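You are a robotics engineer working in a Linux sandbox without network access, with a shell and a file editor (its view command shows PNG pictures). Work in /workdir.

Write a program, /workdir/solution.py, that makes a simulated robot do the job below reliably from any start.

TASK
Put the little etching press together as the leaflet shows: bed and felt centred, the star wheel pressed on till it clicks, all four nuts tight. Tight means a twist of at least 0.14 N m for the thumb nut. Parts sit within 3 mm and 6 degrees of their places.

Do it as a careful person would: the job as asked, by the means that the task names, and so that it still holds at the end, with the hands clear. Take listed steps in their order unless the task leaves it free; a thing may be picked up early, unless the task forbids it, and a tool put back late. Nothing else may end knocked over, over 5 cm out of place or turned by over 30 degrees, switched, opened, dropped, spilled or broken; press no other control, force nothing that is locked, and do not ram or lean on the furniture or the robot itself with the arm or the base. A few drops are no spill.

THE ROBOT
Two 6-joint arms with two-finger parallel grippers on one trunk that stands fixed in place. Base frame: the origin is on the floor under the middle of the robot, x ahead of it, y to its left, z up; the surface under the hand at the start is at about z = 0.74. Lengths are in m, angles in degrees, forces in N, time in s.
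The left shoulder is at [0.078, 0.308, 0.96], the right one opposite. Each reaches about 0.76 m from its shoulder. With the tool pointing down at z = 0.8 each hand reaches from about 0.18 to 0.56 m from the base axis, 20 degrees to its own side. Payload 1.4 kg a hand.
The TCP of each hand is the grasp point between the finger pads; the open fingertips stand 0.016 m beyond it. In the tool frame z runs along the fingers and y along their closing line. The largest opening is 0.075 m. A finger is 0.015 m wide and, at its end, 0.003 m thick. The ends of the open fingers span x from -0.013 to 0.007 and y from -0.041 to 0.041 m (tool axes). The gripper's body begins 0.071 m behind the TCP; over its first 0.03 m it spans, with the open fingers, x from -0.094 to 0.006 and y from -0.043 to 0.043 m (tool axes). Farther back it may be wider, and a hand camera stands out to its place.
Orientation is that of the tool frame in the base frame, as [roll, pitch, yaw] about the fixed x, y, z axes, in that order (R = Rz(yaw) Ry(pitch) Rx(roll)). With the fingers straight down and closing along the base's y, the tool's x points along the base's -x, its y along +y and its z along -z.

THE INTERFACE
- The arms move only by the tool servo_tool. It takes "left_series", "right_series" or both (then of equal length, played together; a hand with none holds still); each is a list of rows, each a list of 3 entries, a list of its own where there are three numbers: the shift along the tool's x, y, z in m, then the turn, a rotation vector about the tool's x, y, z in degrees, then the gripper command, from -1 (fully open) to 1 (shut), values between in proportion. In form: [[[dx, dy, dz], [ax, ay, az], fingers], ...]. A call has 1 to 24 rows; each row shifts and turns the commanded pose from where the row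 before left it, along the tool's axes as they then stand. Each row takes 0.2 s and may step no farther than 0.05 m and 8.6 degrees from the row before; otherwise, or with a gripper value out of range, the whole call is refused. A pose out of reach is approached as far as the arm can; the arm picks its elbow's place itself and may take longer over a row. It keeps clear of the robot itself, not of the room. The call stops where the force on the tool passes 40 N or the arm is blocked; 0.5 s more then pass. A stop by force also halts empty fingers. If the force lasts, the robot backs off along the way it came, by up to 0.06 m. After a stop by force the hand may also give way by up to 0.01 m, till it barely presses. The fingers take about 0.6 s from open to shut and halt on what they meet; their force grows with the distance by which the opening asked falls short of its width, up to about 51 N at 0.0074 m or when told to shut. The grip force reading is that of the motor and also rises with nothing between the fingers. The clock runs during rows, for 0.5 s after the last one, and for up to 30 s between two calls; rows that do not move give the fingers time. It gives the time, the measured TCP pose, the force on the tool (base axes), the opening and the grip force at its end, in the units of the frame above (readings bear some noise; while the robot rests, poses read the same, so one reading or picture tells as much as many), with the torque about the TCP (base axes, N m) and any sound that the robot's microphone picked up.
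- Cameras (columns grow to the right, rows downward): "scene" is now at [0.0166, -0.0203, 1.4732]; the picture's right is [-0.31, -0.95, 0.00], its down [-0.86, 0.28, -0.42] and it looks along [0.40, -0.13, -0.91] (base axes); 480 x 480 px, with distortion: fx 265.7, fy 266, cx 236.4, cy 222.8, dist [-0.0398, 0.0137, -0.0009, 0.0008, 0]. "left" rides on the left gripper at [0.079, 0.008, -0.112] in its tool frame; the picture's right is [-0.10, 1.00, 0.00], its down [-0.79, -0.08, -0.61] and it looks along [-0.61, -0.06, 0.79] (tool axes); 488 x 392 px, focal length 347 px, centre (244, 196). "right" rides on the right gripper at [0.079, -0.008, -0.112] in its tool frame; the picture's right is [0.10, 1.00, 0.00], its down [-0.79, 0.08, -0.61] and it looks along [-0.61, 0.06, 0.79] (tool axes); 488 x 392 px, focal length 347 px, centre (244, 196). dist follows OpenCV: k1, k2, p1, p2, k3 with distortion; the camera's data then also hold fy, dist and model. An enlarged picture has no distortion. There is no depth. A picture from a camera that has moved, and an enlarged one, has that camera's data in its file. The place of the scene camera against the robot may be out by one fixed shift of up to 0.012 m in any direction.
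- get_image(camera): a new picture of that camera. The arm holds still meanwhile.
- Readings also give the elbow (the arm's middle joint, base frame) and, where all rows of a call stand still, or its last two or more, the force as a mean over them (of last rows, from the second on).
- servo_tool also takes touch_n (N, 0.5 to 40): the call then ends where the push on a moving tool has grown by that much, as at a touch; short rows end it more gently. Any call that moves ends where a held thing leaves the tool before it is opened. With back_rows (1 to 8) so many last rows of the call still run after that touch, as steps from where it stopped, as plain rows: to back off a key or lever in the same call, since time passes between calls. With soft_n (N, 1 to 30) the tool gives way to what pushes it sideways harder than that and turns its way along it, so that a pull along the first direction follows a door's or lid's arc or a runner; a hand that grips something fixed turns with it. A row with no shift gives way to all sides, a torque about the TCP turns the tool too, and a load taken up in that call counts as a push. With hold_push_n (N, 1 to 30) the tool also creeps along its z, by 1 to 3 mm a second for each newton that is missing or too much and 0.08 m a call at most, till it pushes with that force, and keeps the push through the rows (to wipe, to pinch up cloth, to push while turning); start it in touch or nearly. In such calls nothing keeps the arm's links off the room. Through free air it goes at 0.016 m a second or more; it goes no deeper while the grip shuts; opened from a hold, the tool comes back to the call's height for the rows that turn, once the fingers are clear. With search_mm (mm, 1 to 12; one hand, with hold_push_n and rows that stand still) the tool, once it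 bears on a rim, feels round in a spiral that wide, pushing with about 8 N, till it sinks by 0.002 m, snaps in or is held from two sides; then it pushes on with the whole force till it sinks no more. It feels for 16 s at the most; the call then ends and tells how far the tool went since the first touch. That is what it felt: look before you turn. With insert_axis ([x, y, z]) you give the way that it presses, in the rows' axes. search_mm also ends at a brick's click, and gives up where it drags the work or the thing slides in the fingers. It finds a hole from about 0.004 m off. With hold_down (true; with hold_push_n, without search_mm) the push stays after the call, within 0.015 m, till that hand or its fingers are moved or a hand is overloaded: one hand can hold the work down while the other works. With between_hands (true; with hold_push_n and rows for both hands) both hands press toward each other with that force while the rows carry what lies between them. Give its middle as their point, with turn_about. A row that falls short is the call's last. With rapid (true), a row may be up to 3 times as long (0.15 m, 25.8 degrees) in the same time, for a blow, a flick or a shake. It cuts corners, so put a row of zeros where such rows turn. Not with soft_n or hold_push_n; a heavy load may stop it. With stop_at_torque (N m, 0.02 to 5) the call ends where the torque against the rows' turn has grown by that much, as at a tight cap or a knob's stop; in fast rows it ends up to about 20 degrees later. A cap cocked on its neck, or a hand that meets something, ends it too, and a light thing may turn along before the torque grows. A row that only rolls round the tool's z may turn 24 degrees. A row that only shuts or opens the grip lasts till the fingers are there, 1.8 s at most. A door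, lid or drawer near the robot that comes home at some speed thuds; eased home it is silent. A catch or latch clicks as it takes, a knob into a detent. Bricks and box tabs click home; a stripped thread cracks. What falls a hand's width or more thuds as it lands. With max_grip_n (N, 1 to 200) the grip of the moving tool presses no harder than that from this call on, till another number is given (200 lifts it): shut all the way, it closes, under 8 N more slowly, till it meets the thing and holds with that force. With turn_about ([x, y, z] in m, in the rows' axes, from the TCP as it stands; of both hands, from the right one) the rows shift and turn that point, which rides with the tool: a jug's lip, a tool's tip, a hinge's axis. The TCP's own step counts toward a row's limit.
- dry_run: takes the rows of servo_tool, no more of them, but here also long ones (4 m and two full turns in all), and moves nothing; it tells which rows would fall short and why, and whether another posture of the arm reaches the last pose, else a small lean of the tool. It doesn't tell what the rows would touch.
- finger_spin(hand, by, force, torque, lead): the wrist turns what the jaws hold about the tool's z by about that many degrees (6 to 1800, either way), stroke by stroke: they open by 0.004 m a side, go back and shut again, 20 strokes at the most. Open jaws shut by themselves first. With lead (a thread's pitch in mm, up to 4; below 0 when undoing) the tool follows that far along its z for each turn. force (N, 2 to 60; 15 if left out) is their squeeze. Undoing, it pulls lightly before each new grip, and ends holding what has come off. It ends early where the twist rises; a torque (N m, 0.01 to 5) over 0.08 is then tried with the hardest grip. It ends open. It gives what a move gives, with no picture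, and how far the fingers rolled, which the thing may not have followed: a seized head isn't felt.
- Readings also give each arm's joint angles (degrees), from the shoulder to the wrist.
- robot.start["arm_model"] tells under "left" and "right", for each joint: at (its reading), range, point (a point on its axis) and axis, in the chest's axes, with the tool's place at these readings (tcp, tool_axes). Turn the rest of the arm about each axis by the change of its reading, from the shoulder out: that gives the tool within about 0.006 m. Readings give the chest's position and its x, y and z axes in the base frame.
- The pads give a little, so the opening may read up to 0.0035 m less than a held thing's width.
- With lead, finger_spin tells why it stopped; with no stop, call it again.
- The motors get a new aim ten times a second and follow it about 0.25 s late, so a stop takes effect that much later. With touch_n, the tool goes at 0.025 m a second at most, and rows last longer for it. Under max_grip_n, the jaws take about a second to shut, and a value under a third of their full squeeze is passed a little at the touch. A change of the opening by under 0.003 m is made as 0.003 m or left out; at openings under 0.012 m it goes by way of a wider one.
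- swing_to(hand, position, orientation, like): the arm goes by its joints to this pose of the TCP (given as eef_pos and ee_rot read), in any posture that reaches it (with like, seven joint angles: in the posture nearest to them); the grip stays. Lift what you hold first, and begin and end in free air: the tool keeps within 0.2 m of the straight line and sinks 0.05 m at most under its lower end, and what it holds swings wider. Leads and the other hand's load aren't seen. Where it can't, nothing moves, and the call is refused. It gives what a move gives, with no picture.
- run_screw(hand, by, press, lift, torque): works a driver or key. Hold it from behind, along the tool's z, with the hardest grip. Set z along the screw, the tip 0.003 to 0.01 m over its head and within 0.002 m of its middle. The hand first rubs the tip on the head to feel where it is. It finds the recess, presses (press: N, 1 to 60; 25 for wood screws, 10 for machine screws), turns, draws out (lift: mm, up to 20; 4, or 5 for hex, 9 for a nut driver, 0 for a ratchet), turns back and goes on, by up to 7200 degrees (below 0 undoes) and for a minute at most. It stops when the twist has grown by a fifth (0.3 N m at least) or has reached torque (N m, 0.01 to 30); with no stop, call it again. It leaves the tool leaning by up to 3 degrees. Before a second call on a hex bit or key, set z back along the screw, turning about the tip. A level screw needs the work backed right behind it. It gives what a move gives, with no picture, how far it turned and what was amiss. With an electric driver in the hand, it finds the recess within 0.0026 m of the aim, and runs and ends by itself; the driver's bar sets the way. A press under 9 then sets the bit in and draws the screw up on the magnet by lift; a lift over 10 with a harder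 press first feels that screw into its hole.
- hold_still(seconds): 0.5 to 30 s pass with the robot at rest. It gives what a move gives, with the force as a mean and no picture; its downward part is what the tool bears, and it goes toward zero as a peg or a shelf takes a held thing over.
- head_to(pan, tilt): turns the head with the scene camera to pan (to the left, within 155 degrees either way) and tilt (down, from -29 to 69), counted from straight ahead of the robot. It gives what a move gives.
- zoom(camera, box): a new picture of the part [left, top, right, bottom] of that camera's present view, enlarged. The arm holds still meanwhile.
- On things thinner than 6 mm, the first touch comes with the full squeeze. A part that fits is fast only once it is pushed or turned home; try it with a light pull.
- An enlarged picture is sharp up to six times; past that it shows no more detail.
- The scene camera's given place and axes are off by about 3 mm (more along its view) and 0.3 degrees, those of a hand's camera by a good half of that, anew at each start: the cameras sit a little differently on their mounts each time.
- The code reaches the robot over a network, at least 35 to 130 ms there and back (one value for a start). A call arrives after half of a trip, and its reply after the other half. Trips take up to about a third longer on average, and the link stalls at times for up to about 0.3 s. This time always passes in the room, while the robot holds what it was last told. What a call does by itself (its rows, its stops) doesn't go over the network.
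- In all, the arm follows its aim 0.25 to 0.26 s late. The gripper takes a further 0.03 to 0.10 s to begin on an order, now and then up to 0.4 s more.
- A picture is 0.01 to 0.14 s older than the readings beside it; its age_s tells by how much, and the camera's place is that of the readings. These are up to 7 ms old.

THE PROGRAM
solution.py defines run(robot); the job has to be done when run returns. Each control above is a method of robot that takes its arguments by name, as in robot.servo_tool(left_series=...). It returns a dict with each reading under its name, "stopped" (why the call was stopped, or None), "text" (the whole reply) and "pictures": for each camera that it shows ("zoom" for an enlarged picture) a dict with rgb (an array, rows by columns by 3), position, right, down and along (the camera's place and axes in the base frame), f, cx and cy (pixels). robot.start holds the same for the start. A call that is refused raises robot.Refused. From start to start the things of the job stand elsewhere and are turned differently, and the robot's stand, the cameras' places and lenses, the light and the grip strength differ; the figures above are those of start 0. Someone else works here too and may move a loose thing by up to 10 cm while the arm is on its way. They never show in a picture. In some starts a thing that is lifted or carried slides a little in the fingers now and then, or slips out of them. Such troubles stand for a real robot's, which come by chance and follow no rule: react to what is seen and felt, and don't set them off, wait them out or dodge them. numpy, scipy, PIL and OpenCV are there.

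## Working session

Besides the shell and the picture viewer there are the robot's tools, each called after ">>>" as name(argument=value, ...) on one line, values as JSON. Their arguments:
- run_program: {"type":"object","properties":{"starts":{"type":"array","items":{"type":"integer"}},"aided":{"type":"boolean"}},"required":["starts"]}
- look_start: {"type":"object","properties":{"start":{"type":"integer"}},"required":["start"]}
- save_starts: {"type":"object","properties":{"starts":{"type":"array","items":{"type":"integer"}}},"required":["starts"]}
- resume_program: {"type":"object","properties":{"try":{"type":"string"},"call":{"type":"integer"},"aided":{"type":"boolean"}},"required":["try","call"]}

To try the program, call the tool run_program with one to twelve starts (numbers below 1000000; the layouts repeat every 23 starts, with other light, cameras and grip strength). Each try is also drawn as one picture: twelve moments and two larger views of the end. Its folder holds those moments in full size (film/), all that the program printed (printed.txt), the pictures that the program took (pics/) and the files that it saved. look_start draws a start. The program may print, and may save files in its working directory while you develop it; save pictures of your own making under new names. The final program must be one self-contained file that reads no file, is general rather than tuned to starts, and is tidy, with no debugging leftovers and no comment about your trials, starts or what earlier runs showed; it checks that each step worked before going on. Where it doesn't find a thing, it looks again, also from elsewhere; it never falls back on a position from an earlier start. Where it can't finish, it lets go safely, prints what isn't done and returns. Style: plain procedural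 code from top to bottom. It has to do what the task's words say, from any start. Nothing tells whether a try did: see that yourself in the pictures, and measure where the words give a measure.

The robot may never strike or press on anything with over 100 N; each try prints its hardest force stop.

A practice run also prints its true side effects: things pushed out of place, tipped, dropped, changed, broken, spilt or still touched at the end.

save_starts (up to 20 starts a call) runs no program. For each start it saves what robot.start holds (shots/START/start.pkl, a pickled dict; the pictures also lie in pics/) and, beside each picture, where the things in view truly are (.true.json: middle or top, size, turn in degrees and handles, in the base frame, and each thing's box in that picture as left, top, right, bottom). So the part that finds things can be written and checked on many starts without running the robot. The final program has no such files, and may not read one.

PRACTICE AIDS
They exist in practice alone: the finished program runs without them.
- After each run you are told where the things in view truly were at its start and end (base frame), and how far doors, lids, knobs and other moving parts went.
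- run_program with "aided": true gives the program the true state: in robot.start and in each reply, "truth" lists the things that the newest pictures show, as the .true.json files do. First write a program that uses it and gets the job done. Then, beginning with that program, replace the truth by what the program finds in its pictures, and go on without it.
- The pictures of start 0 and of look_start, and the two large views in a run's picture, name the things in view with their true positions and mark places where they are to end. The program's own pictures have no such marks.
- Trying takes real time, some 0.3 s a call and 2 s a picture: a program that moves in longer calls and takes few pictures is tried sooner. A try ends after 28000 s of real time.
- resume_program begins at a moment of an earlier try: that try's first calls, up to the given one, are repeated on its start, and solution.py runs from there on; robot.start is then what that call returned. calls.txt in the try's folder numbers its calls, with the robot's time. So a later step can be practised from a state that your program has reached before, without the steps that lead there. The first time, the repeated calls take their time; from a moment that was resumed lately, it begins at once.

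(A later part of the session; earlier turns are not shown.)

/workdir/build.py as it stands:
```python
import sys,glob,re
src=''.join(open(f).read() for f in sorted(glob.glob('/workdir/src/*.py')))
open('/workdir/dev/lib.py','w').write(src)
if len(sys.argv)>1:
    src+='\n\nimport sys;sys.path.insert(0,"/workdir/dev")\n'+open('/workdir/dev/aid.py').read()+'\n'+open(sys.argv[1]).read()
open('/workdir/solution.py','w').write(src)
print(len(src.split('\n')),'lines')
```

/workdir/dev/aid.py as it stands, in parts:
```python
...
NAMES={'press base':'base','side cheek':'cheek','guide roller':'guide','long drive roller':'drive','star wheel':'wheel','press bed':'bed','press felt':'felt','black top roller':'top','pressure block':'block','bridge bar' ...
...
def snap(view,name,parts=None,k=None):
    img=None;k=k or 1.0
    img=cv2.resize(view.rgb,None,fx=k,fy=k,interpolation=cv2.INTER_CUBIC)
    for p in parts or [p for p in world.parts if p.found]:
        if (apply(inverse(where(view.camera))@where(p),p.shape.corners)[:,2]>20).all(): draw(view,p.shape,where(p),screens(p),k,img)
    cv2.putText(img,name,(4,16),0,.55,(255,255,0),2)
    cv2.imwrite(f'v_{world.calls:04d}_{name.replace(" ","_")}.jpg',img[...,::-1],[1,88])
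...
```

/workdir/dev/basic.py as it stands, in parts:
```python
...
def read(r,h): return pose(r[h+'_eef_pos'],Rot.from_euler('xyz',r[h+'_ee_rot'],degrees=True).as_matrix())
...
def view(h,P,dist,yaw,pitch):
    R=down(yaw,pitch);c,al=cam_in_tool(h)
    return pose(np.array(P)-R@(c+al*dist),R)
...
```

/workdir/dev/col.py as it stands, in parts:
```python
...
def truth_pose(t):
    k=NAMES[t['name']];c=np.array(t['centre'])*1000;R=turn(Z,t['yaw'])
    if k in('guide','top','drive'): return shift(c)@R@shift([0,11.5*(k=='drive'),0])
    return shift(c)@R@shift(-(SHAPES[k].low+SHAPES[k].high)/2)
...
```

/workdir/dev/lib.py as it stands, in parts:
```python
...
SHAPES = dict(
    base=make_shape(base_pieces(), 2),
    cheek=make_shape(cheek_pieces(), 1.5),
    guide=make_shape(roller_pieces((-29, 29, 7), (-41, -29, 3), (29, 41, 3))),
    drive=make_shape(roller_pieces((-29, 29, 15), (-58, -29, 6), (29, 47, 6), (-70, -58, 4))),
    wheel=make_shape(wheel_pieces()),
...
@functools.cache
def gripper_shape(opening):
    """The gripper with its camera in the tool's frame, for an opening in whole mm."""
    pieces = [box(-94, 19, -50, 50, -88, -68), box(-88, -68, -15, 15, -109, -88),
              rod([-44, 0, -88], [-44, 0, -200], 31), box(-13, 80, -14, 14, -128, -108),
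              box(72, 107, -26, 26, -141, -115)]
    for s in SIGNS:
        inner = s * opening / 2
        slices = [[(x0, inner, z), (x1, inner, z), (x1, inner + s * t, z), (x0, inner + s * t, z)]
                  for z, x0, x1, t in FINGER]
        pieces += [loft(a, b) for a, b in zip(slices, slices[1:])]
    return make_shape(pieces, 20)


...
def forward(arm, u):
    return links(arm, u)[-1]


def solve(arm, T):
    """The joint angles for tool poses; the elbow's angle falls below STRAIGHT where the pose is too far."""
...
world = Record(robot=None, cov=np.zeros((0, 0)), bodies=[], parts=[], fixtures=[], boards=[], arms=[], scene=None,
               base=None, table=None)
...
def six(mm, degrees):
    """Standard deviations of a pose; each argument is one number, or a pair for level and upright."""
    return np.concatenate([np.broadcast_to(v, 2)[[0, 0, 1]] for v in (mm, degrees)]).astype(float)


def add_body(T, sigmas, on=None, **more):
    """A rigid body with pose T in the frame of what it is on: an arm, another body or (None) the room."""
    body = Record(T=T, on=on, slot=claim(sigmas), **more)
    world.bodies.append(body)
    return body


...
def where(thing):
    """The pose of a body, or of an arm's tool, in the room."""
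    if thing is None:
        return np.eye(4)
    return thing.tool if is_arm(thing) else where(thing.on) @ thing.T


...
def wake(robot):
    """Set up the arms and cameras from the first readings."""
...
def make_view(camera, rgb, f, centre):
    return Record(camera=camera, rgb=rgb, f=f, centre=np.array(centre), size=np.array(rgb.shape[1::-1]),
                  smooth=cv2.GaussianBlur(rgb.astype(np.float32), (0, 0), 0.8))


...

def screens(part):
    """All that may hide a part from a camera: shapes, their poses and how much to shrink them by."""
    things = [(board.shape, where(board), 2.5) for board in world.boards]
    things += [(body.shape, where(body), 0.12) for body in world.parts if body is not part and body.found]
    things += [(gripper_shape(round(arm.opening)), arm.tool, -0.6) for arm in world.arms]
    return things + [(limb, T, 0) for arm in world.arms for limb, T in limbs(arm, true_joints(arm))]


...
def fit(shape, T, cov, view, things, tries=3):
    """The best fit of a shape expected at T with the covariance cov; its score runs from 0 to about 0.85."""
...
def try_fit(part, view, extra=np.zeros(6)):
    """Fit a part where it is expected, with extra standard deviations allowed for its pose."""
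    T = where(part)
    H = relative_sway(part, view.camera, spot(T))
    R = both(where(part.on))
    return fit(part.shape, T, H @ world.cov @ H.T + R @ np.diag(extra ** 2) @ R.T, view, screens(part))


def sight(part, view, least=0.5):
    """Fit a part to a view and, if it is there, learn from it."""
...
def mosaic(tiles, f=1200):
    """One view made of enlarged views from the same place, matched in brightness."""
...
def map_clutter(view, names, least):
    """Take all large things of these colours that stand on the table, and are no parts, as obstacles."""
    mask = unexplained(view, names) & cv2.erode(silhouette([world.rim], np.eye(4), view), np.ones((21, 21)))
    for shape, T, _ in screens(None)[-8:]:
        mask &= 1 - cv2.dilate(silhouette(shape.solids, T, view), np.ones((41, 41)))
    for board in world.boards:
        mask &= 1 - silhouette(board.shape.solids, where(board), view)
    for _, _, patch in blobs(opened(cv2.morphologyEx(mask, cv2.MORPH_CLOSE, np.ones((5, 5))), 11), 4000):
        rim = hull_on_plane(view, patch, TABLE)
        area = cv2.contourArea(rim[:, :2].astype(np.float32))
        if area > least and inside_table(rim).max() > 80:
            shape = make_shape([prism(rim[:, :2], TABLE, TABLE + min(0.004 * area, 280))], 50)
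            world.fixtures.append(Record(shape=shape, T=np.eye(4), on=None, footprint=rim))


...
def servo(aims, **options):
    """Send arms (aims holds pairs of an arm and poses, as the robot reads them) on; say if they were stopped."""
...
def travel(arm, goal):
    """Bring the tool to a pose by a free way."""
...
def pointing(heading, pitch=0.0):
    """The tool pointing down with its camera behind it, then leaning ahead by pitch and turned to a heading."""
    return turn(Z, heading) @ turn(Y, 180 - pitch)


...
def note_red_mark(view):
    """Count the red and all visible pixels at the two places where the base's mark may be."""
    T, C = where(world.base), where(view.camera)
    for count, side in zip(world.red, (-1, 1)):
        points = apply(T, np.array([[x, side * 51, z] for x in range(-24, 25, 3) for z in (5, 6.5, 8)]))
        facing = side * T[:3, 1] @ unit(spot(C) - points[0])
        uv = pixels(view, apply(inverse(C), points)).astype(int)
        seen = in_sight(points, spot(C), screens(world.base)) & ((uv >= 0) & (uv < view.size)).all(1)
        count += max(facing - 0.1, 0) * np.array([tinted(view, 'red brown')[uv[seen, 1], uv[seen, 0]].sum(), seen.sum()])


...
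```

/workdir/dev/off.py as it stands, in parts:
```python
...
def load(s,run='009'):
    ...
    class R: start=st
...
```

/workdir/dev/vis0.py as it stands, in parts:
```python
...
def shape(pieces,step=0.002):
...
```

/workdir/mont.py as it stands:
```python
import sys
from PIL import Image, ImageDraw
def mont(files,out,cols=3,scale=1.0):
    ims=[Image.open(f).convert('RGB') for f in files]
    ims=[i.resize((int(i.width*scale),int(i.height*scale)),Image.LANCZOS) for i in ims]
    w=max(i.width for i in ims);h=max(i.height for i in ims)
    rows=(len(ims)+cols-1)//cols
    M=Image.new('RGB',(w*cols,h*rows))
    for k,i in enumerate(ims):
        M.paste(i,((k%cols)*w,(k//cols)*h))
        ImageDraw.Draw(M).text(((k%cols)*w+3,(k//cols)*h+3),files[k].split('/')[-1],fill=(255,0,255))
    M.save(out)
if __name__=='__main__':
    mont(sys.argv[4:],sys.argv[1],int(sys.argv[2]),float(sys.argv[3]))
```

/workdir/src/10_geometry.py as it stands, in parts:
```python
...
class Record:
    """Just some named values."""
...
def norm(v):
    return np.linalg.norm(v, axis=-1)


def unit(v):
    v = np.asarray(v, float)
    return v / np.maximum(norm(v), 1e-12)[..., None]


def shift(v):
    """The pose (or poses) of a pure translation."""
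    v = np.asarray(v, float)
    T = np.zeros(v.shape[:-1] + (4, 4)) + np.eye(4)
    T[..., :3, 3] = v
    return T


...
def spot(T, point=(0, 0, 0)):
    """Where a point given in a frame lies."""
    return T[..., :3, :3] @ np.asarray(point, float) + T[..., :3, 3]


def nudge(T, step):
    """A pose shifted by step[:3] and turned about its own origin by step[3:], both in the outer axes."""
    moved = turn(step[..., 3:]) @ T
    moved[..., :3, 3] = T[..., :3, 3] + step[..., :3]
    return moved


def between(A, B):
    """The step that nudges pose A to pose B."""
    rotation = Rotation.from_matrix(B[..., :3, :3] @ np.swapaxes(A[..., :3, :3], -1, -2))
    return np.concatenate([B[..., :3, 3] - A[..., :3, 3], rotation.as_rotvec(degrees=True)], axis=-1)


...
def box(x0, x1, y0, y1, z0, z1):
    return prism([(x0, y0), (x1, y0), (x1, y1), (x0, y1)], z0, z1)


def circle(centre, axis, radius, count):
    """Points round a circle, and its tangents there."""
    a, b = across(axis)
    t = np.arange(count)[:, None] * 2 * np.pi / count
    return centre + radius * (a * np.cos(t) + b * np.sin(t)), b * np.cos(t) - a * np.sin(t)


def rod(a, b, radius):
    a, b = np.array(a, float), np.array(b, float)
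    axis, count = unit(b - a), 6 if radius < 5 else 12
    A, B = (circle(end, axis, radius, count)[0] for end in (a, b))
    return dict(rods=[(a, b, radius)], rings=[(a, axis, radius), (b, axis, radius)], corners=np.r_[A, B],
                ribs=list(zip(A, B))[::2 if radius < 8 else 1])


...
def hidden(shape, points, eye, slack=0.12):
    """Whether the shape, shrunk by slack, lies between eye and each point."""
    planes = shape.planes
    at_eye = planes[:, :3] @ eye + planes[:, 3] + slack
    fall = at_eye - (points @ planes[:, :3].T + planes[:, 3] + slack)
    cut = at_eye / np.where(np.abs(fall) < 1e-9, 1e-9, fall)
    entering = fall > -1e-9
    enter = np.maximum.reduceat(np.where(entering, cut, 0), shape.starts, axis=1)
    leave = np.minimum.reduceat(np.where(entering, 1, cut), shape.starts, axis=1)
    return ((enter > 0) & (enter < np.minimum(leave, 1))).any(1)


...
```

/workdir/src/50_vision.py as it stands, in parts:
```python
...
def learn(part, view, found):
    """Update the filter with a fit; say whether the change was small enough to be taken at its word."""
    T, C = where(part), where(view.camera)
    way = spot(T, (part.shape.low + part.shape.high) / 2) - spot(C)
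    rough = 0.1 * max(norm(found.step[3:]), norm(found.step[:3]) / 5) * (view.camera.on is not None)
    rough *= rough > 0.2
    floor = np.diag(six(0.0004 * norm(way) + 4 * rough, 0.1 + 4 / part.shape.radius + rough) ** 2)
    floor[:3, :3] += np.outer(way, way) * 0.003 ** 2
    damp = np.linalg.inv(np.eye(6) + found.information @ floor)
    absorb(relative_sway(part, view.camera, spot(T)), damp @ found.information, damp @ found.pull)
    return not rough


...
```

>>> run_program(starts=[12], aided=true)

```text
start 12: the program ran to its end; ended at 90 s after 36 calls; force stops 0; side effects: none; picture: runs/011_start12/film.png
truly, at the start (base frame, m): press base middle [0.456, -0.107, 0.817], turned -142.0 degrees; side cheek middle [0.555, 0.22, 0.805], turned -90.0 degrees; pressure block middle [0.375, 0.274, 0.763], turned 28.0 degrees; bridge bar middle [0.475, 0.22, 0.762], turned -90.0 degrees; guide roller middle [0.4, 0.13, 0.756], turned -90.0 degrees; side cheek middle [0.555, 0.11, 0.805], turned -90.0 degrees; pressure block middle [0.395, 0.19, 0.763], turned -90.0 degrees; bridge bar middle [0.284, 0.159, 0.753], turned -177.0 degrees; guide roller middle [0.4, 0.078, 0.756], turned -90.0 degrees; long drive roller middle [0.366, -0.282, 0.764], turned -91.0 degrees; black top roller middle [0.376, -0.344, 0.764], turned -91.0 degrees; press bed middle [0.547, -0.365, 0.762], turned -91.0 degrees; press felt middle [0.464, -0.394, 0.759], turned -91.0 degrees; star wheel middle [0.319, -0.434, 0.765], turned 94.0 degrees; thumb nut middle [0.438, 0.17, 0.756], turned 129.0 degrees; thumb nut middle [0.304, 0.265, 0.756], turned -98.0 degrees
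truly, at the end (base frame, m): press base middle [0.456, -0.107, 0.817], turned -142.0 degrees; side cheek middle [0.555, 0.22, 0.805], turned -90.0 degrees; pressure block middle [0.375, 0.274, 0.763], turned 28.0 degrees; bridge bar middle [0.475, 0.22, 0.762], turned -90.0 degrees; guide roller middle [0.4, 0.13, 0.756], turned -90.0 degrees; side cheek middle [0.555, 0.11, 0.805], turned -90.0 degrees; pressure block middle [0.395, 0.19, 0.763], turned -90.0 degrees; bridge bar middle [0.284, 0.159, 0.753], turned -177.0 degrees; guide roller middle [0.4, 0.078, 0.756], turned -90.0 degrees; long drive roller middle [0.366, -0.282, 0.764], turned -91.0 degrees; black top roller middle [0.376, -0.344, 0.764], turned -91.0 degrees; press bed middle [0.547, -0.365, 0.762], turned -91.0 degrees; press felt middle [0.464, -0.394, 0.759], turned -91.0 degrees; star wheel middle [0.319, -0.434, 0.765], turned 94.0 degrees; thumb nut middle [0.438, 0.17, 0.756], turned 129.0 degrees; thumb nut middle [0.304, 0.265, 0.756], turned -98.0 degrees
0.83 n63 s2.5 [ 2.2 -1.3 -2.4  0.2 -0.   0.1] [-0.1 -7.9 -0.1]
[19 t45] left [ 333.99 -100.36  888.5 ] [-55.66  49.68  53.45  68.07 -12.2  -53.79] [ 0.42  2.5  -1.67  0.7   0.27  0.72]
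[20 t45]    see left base True 0.79 n970 s3.3 [-0.7  0.2  5.5  0.2 -0.1 -0.2] [ 3.7 -7.7  0.9]
[20 t45]    see left cheek True 0.83 n65 s5.0 [ 3.  -1.7 -3.7 -0.3  0.2 -0.2] [-0.  -6.5 -0.3]
[21 t50] left [438.71   0.81 899.45] [-39.34  53.84  43.48  74.64   5.97  36.34] [-0.72 -0.46  0.68 -0.34  0.55 -0.87]
[22 t50]    see left base False 0.00 n0  [ 2.4 -6.8  1.4]
[23 t54] left [331.11 -40.3  870.91] [-53.28  27.58  96.    33.89 -11.13 -24.96] [ 2.22 -2.55  1.79 -0.88 -0.84  0.88]
[24 t54]    see left base False 0.00 n0  [ 2.4 -6.8  1.4]
[24 t54] [[-1.42 -0.73  0.81 -3.14  0.99 -2.27]
 [ 0.    0.26  0.01  0.02 -0.01 -0.  ]
 [-0.17 -0.06 -0.04 -0.05 -0.1  -0.09]] [ 1.35  0.04 -0.17  0.14  0.02 -0.02] [ 7.95 -5.56 23.27  0.09  0.68 -0.12] [[ 0.    0.  ]
 [51.24 51.24]]
[27 t68] right [ 352.5  -175.61  949.78] [23.3  19.99 87.89 72.12 -0.   -1.89] [ 3.06 -0.49 -2.97 -0.41  0.18 -0.72]
[28 t68]    see right base True 0.76 n845 s0.6 [ 0.1  0.1  0.2 -0.2 -0.   0. ] [ 2.9 -6.1  1.4]
[28 t68]    see right bed True 0.83 n97 s2.7 [ 0.6  2.2 -0.3  0.1  0.   0.2] [ 2.7 -7.8 -5.2]
[28 t68]    see right block True 0.71 n60 s2.1 [ 0.1 -0.1 -1.9 -0.3 -0.1 -0.3] [ 1.2 -3.3 -0.2]
[29 t72] right [ 457.7  -212.63  870.95] [ 12.32  31.61  87.83  56.07 -14.33 -72.39] [ 3.49  0.76 -0.22  0.64 -0.3   0.57]
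[30 t72]    see right base True 0.77 n1032 s1.7 [-0.7  0.5  3.3  0.4 -0.2  0. ] [ 3.4 -5.4  1.5]
[30 t72]    see right cheek True 0.80 n78 s2.7 [ 1.6 -0.  -1.6 -0.1  0.2 -0.1] [ 2.3 -4.3 -0.5]
[32 t80] right [393.06 -76.64 933.85] [24.91 39.25 64.71 81.14 -8.61 59.21] [-0.93 -1.52 -2.08 -0.82  0.51 -0.55]
[33 t80]    see right base True 0.78 n760 s2.5 [-3.7  1.7 -0.1  0.3  0.5  0. ] [ 3.5 -5.5  1.8]
[33 t80]    see right cheek True 0.84 n67 s2.6 [ 0.2 -0.9 -1.8 -0.1  0.1 -0.1] [ 2.2 -5.  -0.5]
[33 t80]    see right drive True 0.83 n62 s2.5 [ 1.2  0.1 -1.4  0.1 -0.1  0.1] [ 0.7 -5.1 -0.2]
[34 t85] right [ 363.41 -222.74  871.56] [ 11.17   3.4  127.15  28.32 -13.7  -31.52] [ 1.73  1.77 -0.64  0.37 -0.31  0.83]
[35 t85]    see right base False 0.00 n0  [ 3.5 -5.7  1.9]
[35 t85] [[-1.6   0.24 -0.1  -0.32 -2.02  0.89]
 [ 0.    0.07  0.01 -0.05  0.06  0.  ]
 [-0.18 -0.08 -0.03 -0.05 -0.09 -0.07]] [ 1.13 -0.43  0.27 -0.19 -0.07  0.03] [ 9.86 -6.19 22.34  0.18  0.67 -0.02] [[ 0.   15.9 ]
 [57.76 57.76]]
```

```bash
cd /workdir/runs/011_start12; head -14 printed.txt; python3 ../../mont.py /tmp/a.png 4 1 v_*.jpg
```

```text
[15 t12] survey [] [[ 0.   0. ]
 [12.4 12.4]]
[17 t41] left [360.11   5.2  925.54] [-44.54  34.67  70.77  64.56   0.25   1.42] [ 3.75 -1.46 -0.6  -0.11 -0.36  0.76]
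[18 t41]    see left base True 0.78 n858 s0.9 [-0.1 -0.2 -0.3  0.3  0.3 -0.1] [ 2.4 -2.8  0.7]
[18 t41]    see left bed True 0.82 n100 s3.1 [ 2.6 -2.3 -6.1  0.5  0.2 -0.1] [ 3.5 -7.5 -7.5]
[18 t41]    see left wheel True 0.83 n63 s2.5 [ 2.2 -1.3 -2.4  0.2 -0.   0.1] [-0.1 -7.9 -0.1]
[19 t45] left [ 333.99 -100.36  888.5 ] [-55.66  49.68  53.45  68.07 -12.2  -53.79] [ 0.42  2.5  -1.67  0.7   0.27  0.72]
[20 t45]    see left base True 0.79 n970 s3.3 [-0.7  0.2  5.5  0.2 -0.1 -0.2] [ 3.7 -7.7  0.9]
[20 t45]    see left cheek True 0.83 n65 s5.0 [ 3.  -1.7 -3.7 -0.3  0.2 -0.2] [-0.  -6.5 -0.3]
[21 t50] left [438.71   0.81 899.45] [-39.34  53.84  43.48  74.64   5.97  36.34] [-0.72 -0.46  0.68 -0.34  0.55 -0.87]
[22 t50]    see left base False 0.00 n0  [ 2.4 -6.8  1.4]
[23 t54] left [331.11 -40.3  870.91] [-53.28  27.58  96.    33.89 -11.13 -24.96] [ 2.22 -2.55  1.79 -0.88 -0.84  0.88]
[24 t54]    see left base False 0.00 n0  [ 2.4 -6.8  1.4]
[24 t54] [[-1.42 -0.73  0.81 -3.14  0.99 -2.27]
```

View /tmp/a.png

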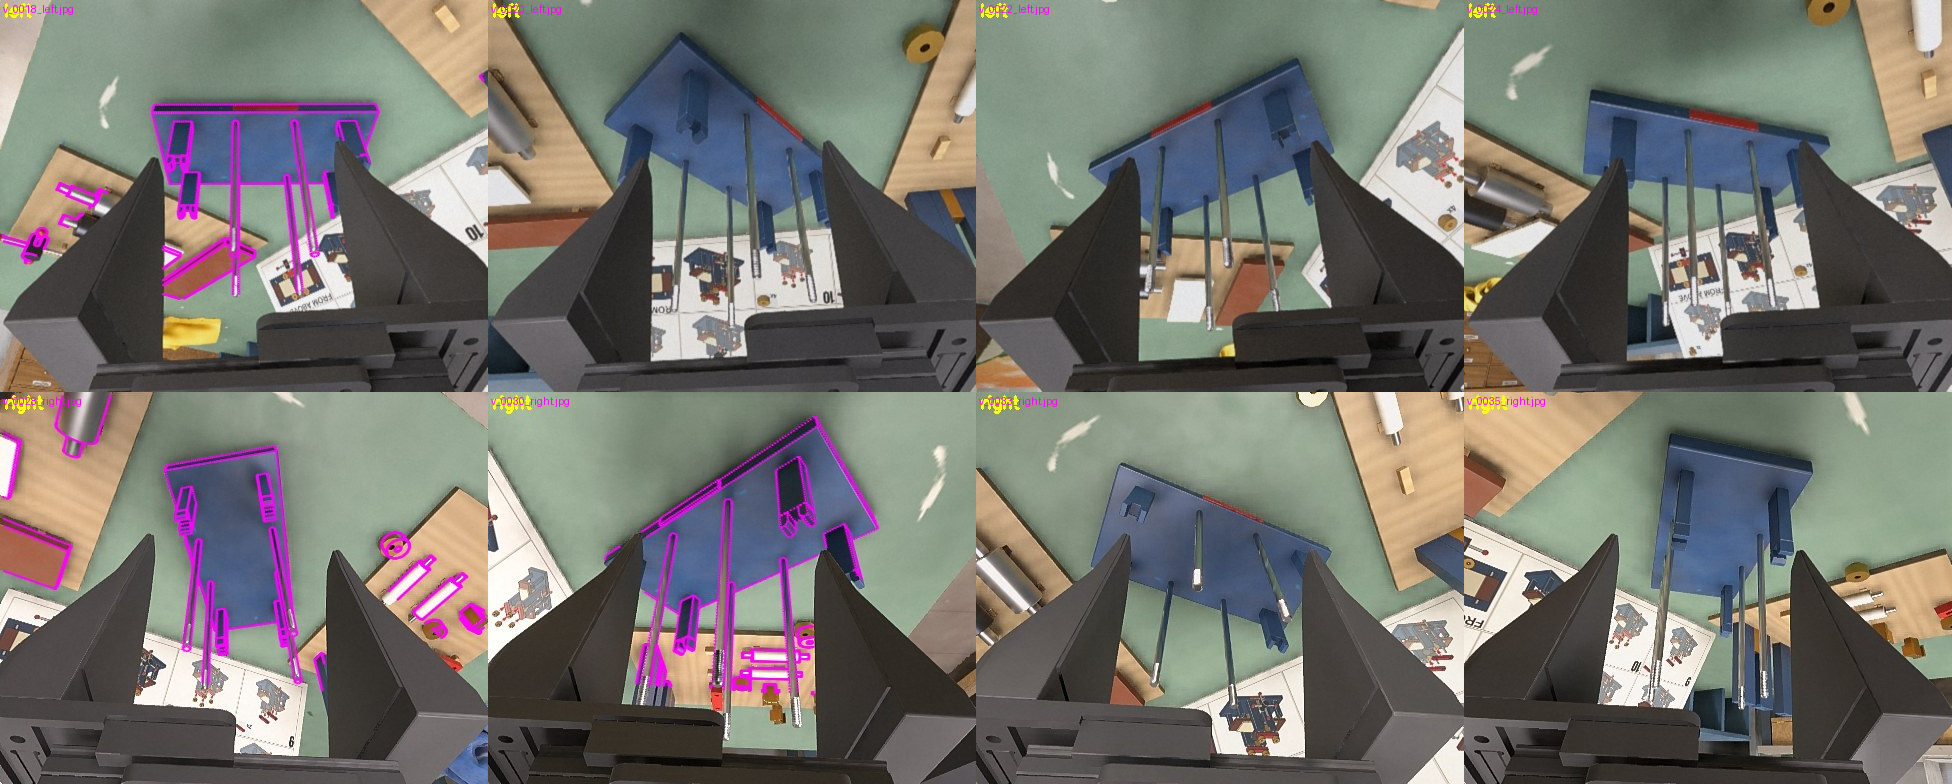

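```bash
cd /workdir; python3 - <<'E'
s=open('src/20_parts.py').read()
s=s.replace('''def gripper_shape(opening):
    """The gripper with its camera in the tool's frame, for an opening in whole mm."""
    pieces = [box(-94, 19, -50, 50, -88, -68), box(-88, -68, -15, 15, -109, -88),
              rod([-44, 0, -88], [-44, 0, -200], 31), box(-13, 80, -14, 14, -128, -108),
              box(72, 107, -26, 26, -141, -115)]
''','''def gripper_shape(opening, with_camera=True):
    """The gripper in the tool's frame, for an opening in whole mm."""
    pieces = [box(-94, 19, -50, 50, -88, -68), box(-88, -68, -15, 15, -109, -88),
              rod([-44, 0, -88], [-44, 0, -200], 31)]
    if with_camera:
        pieces += [box(-13, 80, -14, 14, -128, -108), box(72, 107, -26, 26, -141, -115)]
''')
open('src/20_parts.py','w').write(s)
s=open('src/50_vision.py').read()
s=s.replace('def screens(part):','def screens(part, view):').replace("things += [(gripper_shape(round(arm.opening)), arm.tool, -0.6) for arm in world.arms]","things += [(gripper_shape(round(arm.opening), arm is not view.camera.on), arm.tool, -0.6) for arm in world.arms]").replace('screens(part))','screens(part, view))')
open('src/50_vision.py','w').write(s)
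s=open('src/10_geometry.py').read()
s=s.replace("return ((enter > 0) & (enter < np.minimum(leave, 1))).any(1)","return (np.maximum(enter, 0) < np.minimum(leave, 1)).any(1)")
open('src/10_geometry.py','w').write(s)
E
sed -i 's/screens(part)/screens(part, view)/; s/screens(None)/screens(None, view)/; s/screens(world.base)/screens(world.base, view)/' src/55_find.py src/65_survey.py; sed -i 's/screens(p)/screens(p,view)/' dev/aid.py; python3 build.py; cd dev; cat > t.py <<'E'
from off import *
from col import truth_pose
from scipy.optimize import least_squares
import lib
res={}
for s in (0,3,7,10,12,13,14,16):
    tiles,truth,wide=load(s);v=lib.mosaic([make_view(world.scene,t['rgb'],t['f'],(t['cx'],t['cy'])) for t in tiles])
    for t in truth:
        k=NAMES[t['name']]
        if t['tilt'] not in (0,90) or (t['tilt']==90 and k not in('guide','top','drive')): continue
        T=truth_pose(t);p=add_body(T,six(0.4,(0.1,0.4)),kind=k,shape=SHAPES[k],found=True,T0=T);world.parts.append(p)
    for p in world.parts: ok=sight(p,v,0.4)
    print(s,between(world.scene.given,world.scene.T),tiles[0]['f'],world.scene.f)
    C=where(v.camera)
    for p in world.parts:
        f=fit(p.shape,p.T0,np.diag(six(5,(0.1,2))**2),v,screens(p,v));w=unit(spot(p.T0)-spot(C))
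        if f.score: res.setdefault(p.kind,[]).append(np.r_[f.step[:3]@w,(f.step[:3]-w*(f.step[:3]@w)),f.score])
for k,a in res.items(): print(k,np.median(a,0),np.std(a,0))
E
python3 t.py
```

```text
1372 lines
0 [ 1.49  1.93  7.78  0.24  0.48 -0.07] 1257.8 265.7
3 [ 1.38  0.55  2.7  -0.2  -0.03 -0.31] 1300.6 273.0
7 [ 4.92 -3.08 12.84  0.13  0.16 -0.04] 1164.4 245.9
10 [-0.36 -1.9   8.24  0.04  0.16  0.06] 1294.5 272.4
12 [-0.72 -3.21 14.65  0.22 -0.14  0.09] 989.8 208.6
13 [ 8.39 -1.83  7.04  0.04  0.06  0.08] 1119.4 236.2
14 [ 0.68 -0.81  4.82 -0.05  0.07 -0.24] 1022.1 215.9
16 [ 8.66 -2.66  5.94 -0.26 -0.03 -0.21] 1263.0 266.0
base [-4.67  1.38 -0.14  1.01  0.77] [0.71 0.44 0.8  0.28 0.01]
cheek [ 3.94 -0.01 -0.04 -0.03  0.84] [0.89 0.12 0.17 0.13 0.01]
block [ 6.24 -0.04  0.28  0.04  0.79] [1.41 0.21 0.18 0.11 0.02]
bridge [ 3.39 -0.14  0.01 -0.1   0.85] [0.8  0.09 0.14 0.09 0.01]
guide [ 0.43 -0.63  0.47 -0.31  0.77] [4.5  0.23 0.17 0.17 0.02]
drive [ 8.37 -0.2  -0.16 -0.02  0.78] [2.19 0.26 0.32 0.12 0.02]
top [14.05 -0.17 -0.5   0.03  0.77] [2.12 0.3  0.23 0.08 0.01]
bed [ 4.52 -0.34 -0.26 -0.23  0.82] [0.71 0.11 0.3  0.13 0.01]
felt [ 7.22  0.07 -0.48  0.25  0.69] [1.67 0.18 0.23 0.08 0.07]
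wheel [ 3.75 -0.17 -0.54  0.16  0.74] [0.74 0.28 0.2  0.2  0.03]
nut [ 1.02 -0.    0.25  0.13  0.8 ] [3.75 0.18 0.16 0.1  0.03]
```

```bash
cd /workdir; python3 - <<'E'
s=open('src/50_vision.py').read()
s=s.replace("""    floor = np.diag(six(0.0004 * norm(way) + 4 * rough, 0.1 + 4 / part.shape.radius + rough) ** 2)
    floor[:3, :3] += np.outer(way, way) * 0.003 ** 2
""","""    blur = 0.08 + 0.0005 * norm(way)
    floor = np.diag(six(blur + 4 * rough, 0.1 + 25 * blur / part.shape.radius + rough) ** 2)
    floor[:3, :3] += np.outer(way, way) * (0.004 + 1.2 * blur / part.shape.radius) ** 2
""")
open('src/50_vision.py','w').write(s)
E
cat > dev/x_fine.py <<'E'
def run(robot):
    wake(robot);world.table=np.zeros((1,3))
    rng=np.random.default_rng(1);out=[]
    left,right=world.arms
    for pl,pr in (((400,150,950,-25,25),(380,-250,930,10,0)),((480,100,930,-60,20),(520,-250,930,70,25))):
        for arm,p in ((left,pl),(right,pr)):
            travel(arm,shift(p[:3])@pointing(*p[3:]))
        home=[a.aim for a in world.arms];off=np.zeros((2,6))
        for k in range(70):
            if k%10==9: step=np.zeros((2,6))
            else: step=rng.normal(size=(2,6))*[1,1,1,.3,.3,.3]*rng.choice([.6,1.5,4])-0.15*off
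            off+=step;rows=1+k%3
            servo([(a,[nudge(h,o)]*rows) for a,h,o in zip(world.arms,home,off)])
            out.append([[solve(a,a.aim),a.read.copy(),np.array(world.reply[a.name+'_joint angles'])[[0,1,3,4,5,6]]] for a in world.arms])
    pickle.dump(np.array(out),open('fine.pkl','wb'))
E
python3 build.py dev/x_fine.py
```

```text
1436 lines
```

>>> run_program(starts=[3,7])

```text
start 3: the program ran to its end; ended at 152 s after 145 calls; force stops 0; side effects: none; picture: runs/012_start3/film.png
truly, at the start (base frame, m): press base middle [0.511, 0.103, 0.817], turned -76.0 degrees; side cheek middle [0.655, 0.42, 0.805], turned -90.0 degrees; pressure block middle [0.507, 0.426, 0.763], turned -23.0 degrees; bridge bar middle [0.575, 0.42, 0.762], turned -90.0 degrees; guide roller middle [0.5, 0.33, 0.756], turned -90.0 degrees; side cheek middle [0.655, 0.31, 0.805], turned -90.0 degrees; pressure block middle [0.36, 0.406, 0.751], turned -105.0 degrees; bridge bar middle [0.575, 0.31, 0.762], turned -90.0 degrees; guide roller middle [0.5, 0.278, 0.756], turned -90.0 degrees; long drive roller middle [0.464, -0.073, 0.764], turned -92.0 degrees; press bed middle [0.646, -0.157, 0.762], turned -92.0 degrees; press felt middle [0.563, -0.185, 0.759], turned -92.0 degrees; star wheel middle [0.452, -0.222, 0.765], turned -47.0 degrees; thumb nut middle [0.484, 0.494, 0.751], turned 176.0 degrees; thumb nut middle [0.38, 0.492, 0.752], turned -126.0 degrees; thumb nut middle [0.466, 0.447, 0.756], turned -1.0 degrees
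truly, at the end (base frame, m): press base middle [0.511, 0.103, 0.817], turned -76.0 degrees; side cheek middle [0.655, 0.42, 0.805], turned -90.0 degrees; pressure block middle [0.507, 0.426, 0.763], turned -23.0 degrees; bridge bar middle [0.575, 0.42, 0.762], turned -90.0 degrees; guide roller middle [0.5, 0.33, 0.756], turned -90.0 degrees; side cheek middle [0.655, 0.31, 0.805], turned -90.0 degrees; pressure block middle [0.36, 0.406, 0.751], turned -105.0 degrees; bridge bar middle [0.575, 0.31, 0.762], turned -90.0 degrees; guide roller middle [0.5, 0.278, 0.756], turned -90.0 degrees; long drive roller middle [0.464, -0.073, 0.764], turned -92.0 degrees; black top roller middle [0.474, -0.135, 0.764], turned -92.0 degrees; press bed middle [0.646, -0.157, 0.762], turned -92.0 degrees; press felt middle [0.563, -0.185, 0.759], turned -92.0 degrees; star wheel middle [0.452, -0.222, 0.765], turned -47.0 degrees; thumb nut middle [0.484, 0.494, 0.751], turned 176.0 degrees; thumb nut middle [0.38, 0.492, 0.752], turned -126.0 degrees

start 7: the program ran to its end; ended at 156 s after 144 calls; force stops 0; side effects: none; picture: runs/012_start7/film.png
truly, at the start (base frame, m): press base middle [0.507, -0.112, 0.817], turned 97.0 degrees; side cheek middle [0.605, 0.22, 0.805], turned -90.0 degrees; pressure block middle [0.445, 0.25, 0.763], turned -90.0 degrees; bridge bar middle [0.525, 0.22, 0.762], turned -90.0 degrees; guide roller middle [0.45, 0.13, 0.756], turned -90.0 degrees; side cheek middle [0.605, 0.11, 0.805], turned -90.0 degrees; pressure block middle [0.305, 0.07, 0.75], turned 173.0 degrees; bridge bar middle [0.525, 0.11, 0.762], turned -90.0 degrees; guide roller middle [0.45, 0.078, 0.756], turned -90.0 degrees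; long drive roller middle [0.402, -0.288, 0.764], turned -88.0 degrees; black top roller middle [0.416, -0.35, 0.764], turned -88.0 degrees; press bed middle [0.588, -0.361, 0.762], turned -88.0 degrees; press felt middle [0.507, -0.394, 0.759], turned -88.0 degrees; star wheel middle [0.399, -0.438, 0.765], turned -43.0 degrees; thumb nut middle [0.382, 0.271, 0.756], turned -114.0 degrees; thumb nut middle [0.443, 0.195, 0.756], turned 133.0 degrees
truly, at the end (base frame, m): press base middle [0.507, -0.112, 0.817], turned 97.0 degrees; side cheek middle [0.605, 0.22, 0.805], turned -90.0 degrees; pressure block middle [0.445, 0.25, 0.763], turned -90.0 degrees; bridge bar middle [0.525, 0.22, 0.762], turned -90.0 degrees; guide roller middle [0.45, 0.13, 0.756], turned -90.0 degrees; side cheek middle [0.605, 0.11, 0.805], turned -90.0 degrees; pressure block middle [0.305, 0.07, 0.75], turned 173.0 degrees; bridge bar middle [0.525, 0.11, 0.762], turned -90.0 degrees; guide roller middle [0.45, 0.078, 0.756], turned -90.0 degrees; long drive roller middle [0.402, -0.288, 0.764], turned -88.0 degrees; black top roller middle [0.416, -0.35, 0.764], turned -88.0 degrees; press bed middle [0.588, -0.361, 0.762], turned -88.0 degrees; press felt middle [0.507, -0.394, 0.759], turned -88.0 degrees; star wheel middle [0.399, -0.438, 0.765], turned -43.0 degrees; thumb nut middle [0.382, 0.271, 0.756], turned -114.0 degrees; thumb nut middle [0.443, 0.195, 0.756], turned 133.0 degrees
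```

```bash
cd /workdir/dev; cat > t.py <<'E'
import pickle,numpy as np,cv2
np.set_printoptions(precision=2,suppress=True,linewidth=200)
d=pickle.load(open('../runs/012_start3/fine.pkl','rb'))
img=np.full((6*150,1420,3),255,np.uint8)
for j in range(6):
  for half in range(2):
    a=d[half*70:half*70+70,0,0,j];r=d[half*70:half*70+70,0,1,j];m=a.mean();sc=60/max(np.abs(a-m).max(),np.abs(r-m).max())
    for v,c in ((a,(0,0,255)),(r,(255,0,0))):
        P=np.c_[np.arange(70)*10+half*710+5,j*150+75-(v-m)*sc].astype(np.int32);cv2.polylines(img,[P],False,c,1,cv2.LINE_AA)
        for p in P: cv2.circle(img,tuple(map(int,p)),2,c,-1)
    cv2.putText(img,f'J{j+1} +-{60/sc:.2f}',(half*710+5,j*150+14),0,.5,(0,0,0))
cv2.imwrite('/tmp/a.png',img)
E
python3 t.py
```

```text
(no output)
```

View /tmp/a.png

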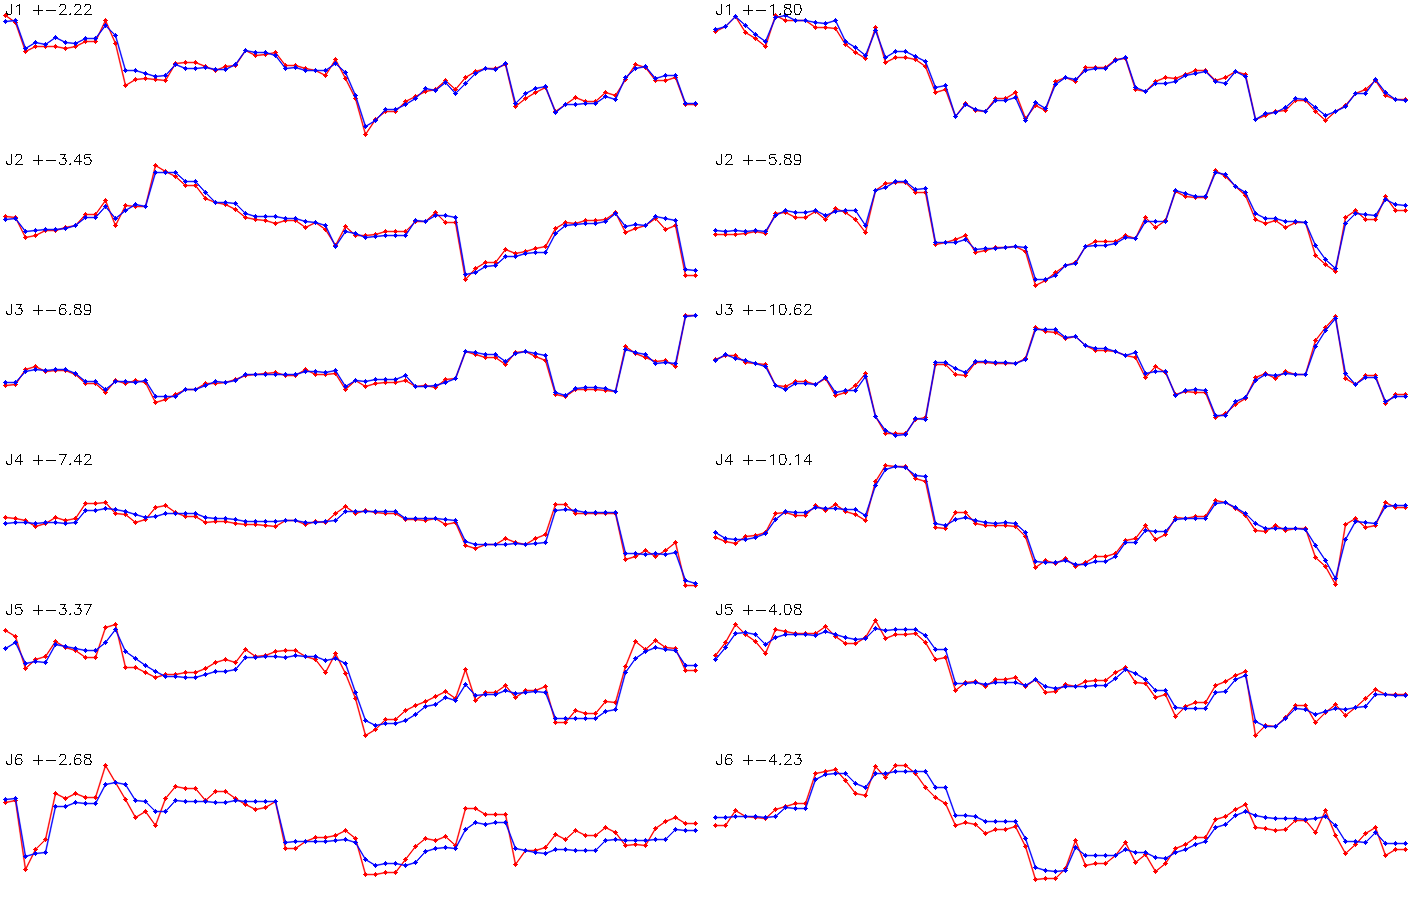

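```bash
cd /workdir/dev; cat > t.py <<'E'
from off import *
from scipy.optimize import least_squares
for run in ('012_start3','012_start7'):
  d=pickle.load(open(f'../runs/{run}/fine.pkl','rb'))
  for ai,side in enumerate((1,-1)):
    arm=Record(side=side)
    A=forward(arm,d[:,ai,0]);R=forward(arm,d[:,ai,1]);e=between(R,A);k=np.arange(140)%70
    st=np.r_[[np.zeros(6)],between(A[:-1],A[1:])]
    print(run,side,'mean',e.mean(0),'rms',e.std(0),'zero-step',e[k%10==9].std(0)[:3],'before',e[k%10==8].std(0)[:3])
    for half in (0,1):
        a=d[half*70:half*70+70,ai,0];r=d[half*70:half*70+70,ai,1];u0=a.mean(0)
        J=np.array([between(forward(arm,u0),forward(arm,u0+.01*np.eye(6)[j]))/.01 for j in range(6)]).T;Ji=np.linalg.inv(J)
        def sim(p):
            dd,b,kp,ko,leak,al,creep=np.abs(p[:6]),p[6:12],p[12],p[13],p[14],p[15],p[16];q=r[0].copy();c=np.zeros(6);out=[q]
            for i in range(1,70):
                n=1+i%3;q=q.copy()
                for t in range(2*n+5):
                    g=a[i-1]+(a[i]-a[i-1])*min(1,(t+1)/2)
                    c=c*(1-leak)+np.r_[kp,kp,kp,ko,ko,ko]*(J@(g-q))*(t<2*n+5)
                    m=g+Ji@c+b-q;q=q+al*np.sign(m)*np.maximum(np.abs(m)-dd,0)+creep*np.clip(m,-dd,dd)
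                out.append(q)
            return np.array(out)
        f=least_squares(lambda p:((sim(p)-r)[3:]/[1,2,2,2,2,2]).ravel(),np.r_[.1,.25,.25,.5,.5,.5,np.zeros(6),.1,0,.02,.4,0],max_nfev=25)
        print('  ',f.x,'res',((sim(f.x)-r)@J.T).std(0))
E
python3 t.py
```

```text
012_start3 1 mean [ 0.25 -0.52  1.05 -0.12 -0.13 -0.03] rms [1.77 1.16 1.49 0.4  0.56 0.52] zero-step [1.46 0.9  1.37] before [1.49 0.9  1.35]
   [ 0.05  0.22  0.07  0.79  0.49  0.8   0.06  0.03  0.22 -0.22 -0.09 -0.13  0.31  0.19  0.57  0.17  0.01] res [0.9  0.65 0.68 0.11 0.16 0.12]
   [0.05 0.38 0.26 0.88 0.55 0.8  0.04 0.18 0.09 0.09 0.04 0.26 0.03 0.02 0.05 0.28 0.02] res [1.21 0.71 1.06 0.16 0.27 0.15]
012_start3 -1 mean [-0.51 -0.54  0.17 -0.13  0.17 -0.24] rms [1.64 1.43 1.48 0.44 0.52 0.4 ] zero-step [1.44 1.48 1.16] before [1.4  1.6  1.14]
   [ 0.15  0.54  0.3   1.15  1.42  1.42  0.01 -0.01 -0.03 -0.34 -0.19 -0.35  0.66  0.65  0.4   0.11  0.  ] res [0.75 0.67 0.69 0.12 0.19 0.15]
   [ 0.03  0.28  0.07  0.52  0.57  0.43  0.01 -0.11  0.24 -0.2  -0.19 -0.28 -0.    0.    0.    0.31  0.02] res [1.05 0.75 0.94 0.11 0.21 0.15]
012_start7 1 mean [ 0.18 -0.71  0.57 -0.02 -0.08  0.01] rms [1.78 1.12 1.52 0.41 0.51 0.44] zero-step [1.69 0.65 1.37] before [1.73 0.67 1.37]
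   [ 0.01  0.16  0.07  0.47  0.59  0.62  0.16 -0.18  0.31 -0.14  0.08  0.03  0.06  0.04  0.13  0.2   0.  ] res [0.75 0.64 0.89 0.14 0.18 0.11]
   [ 0.03  0.25  0.05  0.67  0.51  0.58  0.11  0.06  0.19 -0.08  0.1   0.25  0.   -0.   -0.    0.3   0.04] res [1.1  0.67 0.85 0.14 0.22 0.11]
012_start7 -1 mean [-0.5  -0.42  0.7  -0.08  0.06 -0.25] rms [1.49 1.44 1.46 0.46 0.52 0.46] zero-step [1.18 1.59 1.42] before [1.23 1.62 1.42]
   [ 0.09  0.37  0.26  0.56  0.8   0.78  0.08  0.24 -0.08 -0.21 -0.01 -0.09  0.09  0.07  0.18  0.22  0.  ] res [0.83 0.87 0.59 0.12 0.17 0.13]
   [ 0.03  0.31  0.02  0.54  0.64  0.6   0.02  0.17  0.03  0.01 -0.23 -0.3   0.12  0.02  0.44  0.29  0.01] res [1.07 0.6  1.18 0.12 0.25 0.12]
```

```bash
cd /workdir/dev; cat > t.py <<'E'
from off import *
S=[]
for run in ('012_start3','012_start7'):
  d=pickle.load(open(f'../runs/{run}/fine.pkl','rb'))
  for ai,side in enumerate((1,-1)):
    arm=Record(side=side)
    for half in (0,1):
        a=d[half*70:half*70+70,ai,0];r=d[half*70:half*70+70,ai,1]
        A=forward(arm,a);R=forward(arm,r);e=between(R,A)
        st=between(A[:-1],A[1:]);mv=between(R[:-1],R[1:])
        S.append((a,r,e,st,mv))
a,r,e,st,mv=S[0]
for i in range(14): print(1+(i+1)%3,'step',st[i,:3],'moved',mv[i,:3],'lag',e[i+1,:3],'| da',(a[i+1]-a[i])[:5],'dq',(r[i+1]-r[i])[:5])
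for rows in (1,2,3):
    m=(1+np.arange(1,70)%3==rows)
    X=np.concatenate([np.c_[st[m,:3].ravel(),e[:-1][m,:3].ravel()] for a,r,e,st,mv in S]);y=np.concatenate([mv[m,:3].ravel() for a,r,e,st,mv in S])
    for lo,hi in((0,.001),(.001,1),(1,2.5),(2.5,20)):
        n=np.repeat(np.concatenate([norm(st[m,:3]) for a,r,e,st,mv in S]),3);k=(n>=lo)&(n<hi)
        c=np.linalg.lstsq(X[k],y[k],rcond=None)[0];print(rows,lo,hi,k.sum(),c,(X[k]@c-y[k]).std())
E
python3 t.py
```

```text
2 step [-0.31 -0.78  0.16] moved [-0.2 -0.7  0.3] lag [-2.11 -0.71 -0.1 ] | da [-0.27 -0.09  0.08 -0.1  -0.3 ] dq [ 0.02  0.02 -0.09  0.08  0.31]
3 step [-7.72 -1.07 -1.91] moved [-7.8 -2.3 -2.9] lag [-2.03  0.51  0.88] | da [-1.08 -1.16  1.7  -0.29 -1.82] dq [-1.03 -0.71  1.32  0.02 -1.19]
1 step [ 1.25 -0.05 -1.78] moved [-0.4  1.4 -1.3] lag [-0.38 -0.94  0.41] | da [ 0.19  0.11  0.34 -0.69  0.51] dq [ 0.23  0.01  0.24 -0.05  0.16]
2 step [ 1.   -0.7   0.77] moved [-0.1 -0.1 -0.2] lag [ 0.72 -1.54  1.38] | da [-0.02  0.29 -0.52  0.3   0.15] dq [-0.06  0.08 -0.08  0.09 -0.08]
3 step [-3.77  0.7  -1.65] moved [-0.1  0.3 -0.3] lag [-2.95 -1.14  0.03] | da [0.   0.05 0.11 0.77 0.85] dq [ 0.25  0.01  0.05 -0.01  1.02]
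1 step [ 1.76 -0.41 -0.43] moved [-0.3 -1.  -0.4] lag [-0.89 -0.56 -0.  ] | da [-0.06  0.16 -0.02 -0.41 -0.3 ] dq [-0.21  0.04  0.04 -0.09 -0.1 ]
2 step [1.63 0.56 1.84] moved [ 1.8 -0.3  1.4] lag [-1.06  0.3   0.44] | da [ 0.07  0.09 -0.5   0.27 -0.2 ] dq [-0.    0.16 -0.47  0.1  -0.12]
3 step [-1.89  3.22 -0.25] moved [-1.   1.9  0.9] lag [-1.95  1.62 -0.71] | da [ 0.2   0.68 -1.07  1.92 -0.38] dq [ 0.15  0.47 -0.98  1.51 -0.14]
1 step [0. 0. 0.] moved [0. 0. 0.] lag [-1.95  1.62 -0.71] | da [0. 0. 0. 0. 0.] dq [0. 0. 0. 0. 0.]
2 step [ 4.41 -0.58  0.34] moved [4.  1.1 0.7] lag [-1.54 -0.05 -1.07] | da [ 0.77  0.79 -0.96  0.04  1.66] dq [ 0.51  0.61 -0.85  0.17  0.47]
3 step [-3.67 -5.63  2.59] moved [-5.1 -2.7 -0.4] lag [-0.11 -2.98  1.93] | da [-0.84 -1.44  1.39 -1.28  0.21] dq [-0.38 -0.64  0.83 -0.06  0.75]
1 step [ 0.91 -4.28 -4.52] moved [-1.4 -4.6 -2.8] lag [ 2.21 -2.66  0.2 ] | da [-1.55  1.11 -0.4  -0.23 -2.43] dq [-1.31  0.44  0.05 -0.24 -1.25]
2 step [ 2.   -0.03 -1.06] moved [ 2.5 -0.4 -1. ] lag [ 1.71 -2.28  0.14] | da [ 0.21 -0.05  0.42 -0.93 -0.03] dq [ 0.01  0.37 -0.16 -0.43 -0.41]
3 step [0.59 1.28 1.08] moved [ 0.4  0.3 -0.4] lag [ 1.9  -1.3   1.63] | da [ 0.07  0.01 -0.27  0.32 -0.27] dq [-0.11 -0.12  0.27 -0.36 -0.4 ]
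1 0 0.001 72 [0.   0.01] 0.0977064758756769
1 0.001 1 66 [0.69 0.16] 0.8005056280190525
1 1 2.5 186 [0.88 0.3 ] 1.0569958135045971
1 2.5 20 228 [0.97 0.73] 1.9491024139363429
2 0 0.001 48 [0.   0.02] 0.18848718656515126
2 0.001 1 60 [0.69 0.32] 0.6006860865937144
2 1 2.5 198 [0.87 0.67] 1.2845329028683592
2 2.5 20 246 [1.03 0.72] 1.5326984834339916
3 0 0.001 48 [0.   0.05] 0.14277805062461404
3 0.001 1 78 [1.05 0.44] 1.246552701882805
3 1 2.5 156 [0.87 0.42] 1.2174351547083286
3 2.5 20 270 [0.96 0.63] 1.4605901167803679
```

```bash
cd /workdir; cat > dev/x_fine.py <<'E'
def run(robot):
    wake(robot);world.table=np.zeros((1,3))
    out=[]
    for arm,p in zip(world.arms,((400,150,950,-25,25),(380,-250,930,10,0))):
        travel(arm,shift(p[:3])@pointing(*p[3:]))
    u=[solve(a,a.aim) for a in world.arms]
    def go(j,d,rows=1):
        for v in u: v[j]+=d
        servo([(a,[forward(a,v)]*rows) for a,v in zip(world.arms,u)])
        out.append([[solve(a,a.aim),a.read.copy()] for a in world.arms])
    for k in range(8): go(0,0.01*(-1)**k,4)
    for j,d in ((0,.08),(1,.12),(2,.12),(3,.25),(4,.25)):
        for s in [1]*7+[-1]*12+[1]*7: go(j,s*d)
    pickle.dump(np.array(out),open('fine.pkl','wb'))
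E
python3 build.py dev/x_fine.py
cat > dev/t.py <<'E'
import pickle,numpy as np,cv2,glob
d=pickle.load(open(sorted(glob.glob('../runs/*/fine.pkl'))[-1],'rb'))
img=np.full((6*150,1420,3),255,np.uint8)
for j in range(6):
  for half in range(2):
    a=d[:,half,0,j];r=d[:,half,1,j];m=a.mean();sc=60/max(np.abs(a-m).max(),np.abs(r-m).max())
    for v,c in ((a,(0,0,255)),(r,(255,0,0))):
        P=np.c_[np.arange(len(a))*700/len(a)+half*710+5,j*150+75-(v-m)*sc].astype(np.int32);cv2.polylines(img,[P],False,c,1,cv2.LINE_AA)
    cv2.putText(img,f'J{j+1} +-{60/sc:.2f}',(half*710+5,j*150+14),0,.5,(0,0,0))
cv2.imwrite('/tmp/a.png',img)
E
```

```text
1435 lines
```

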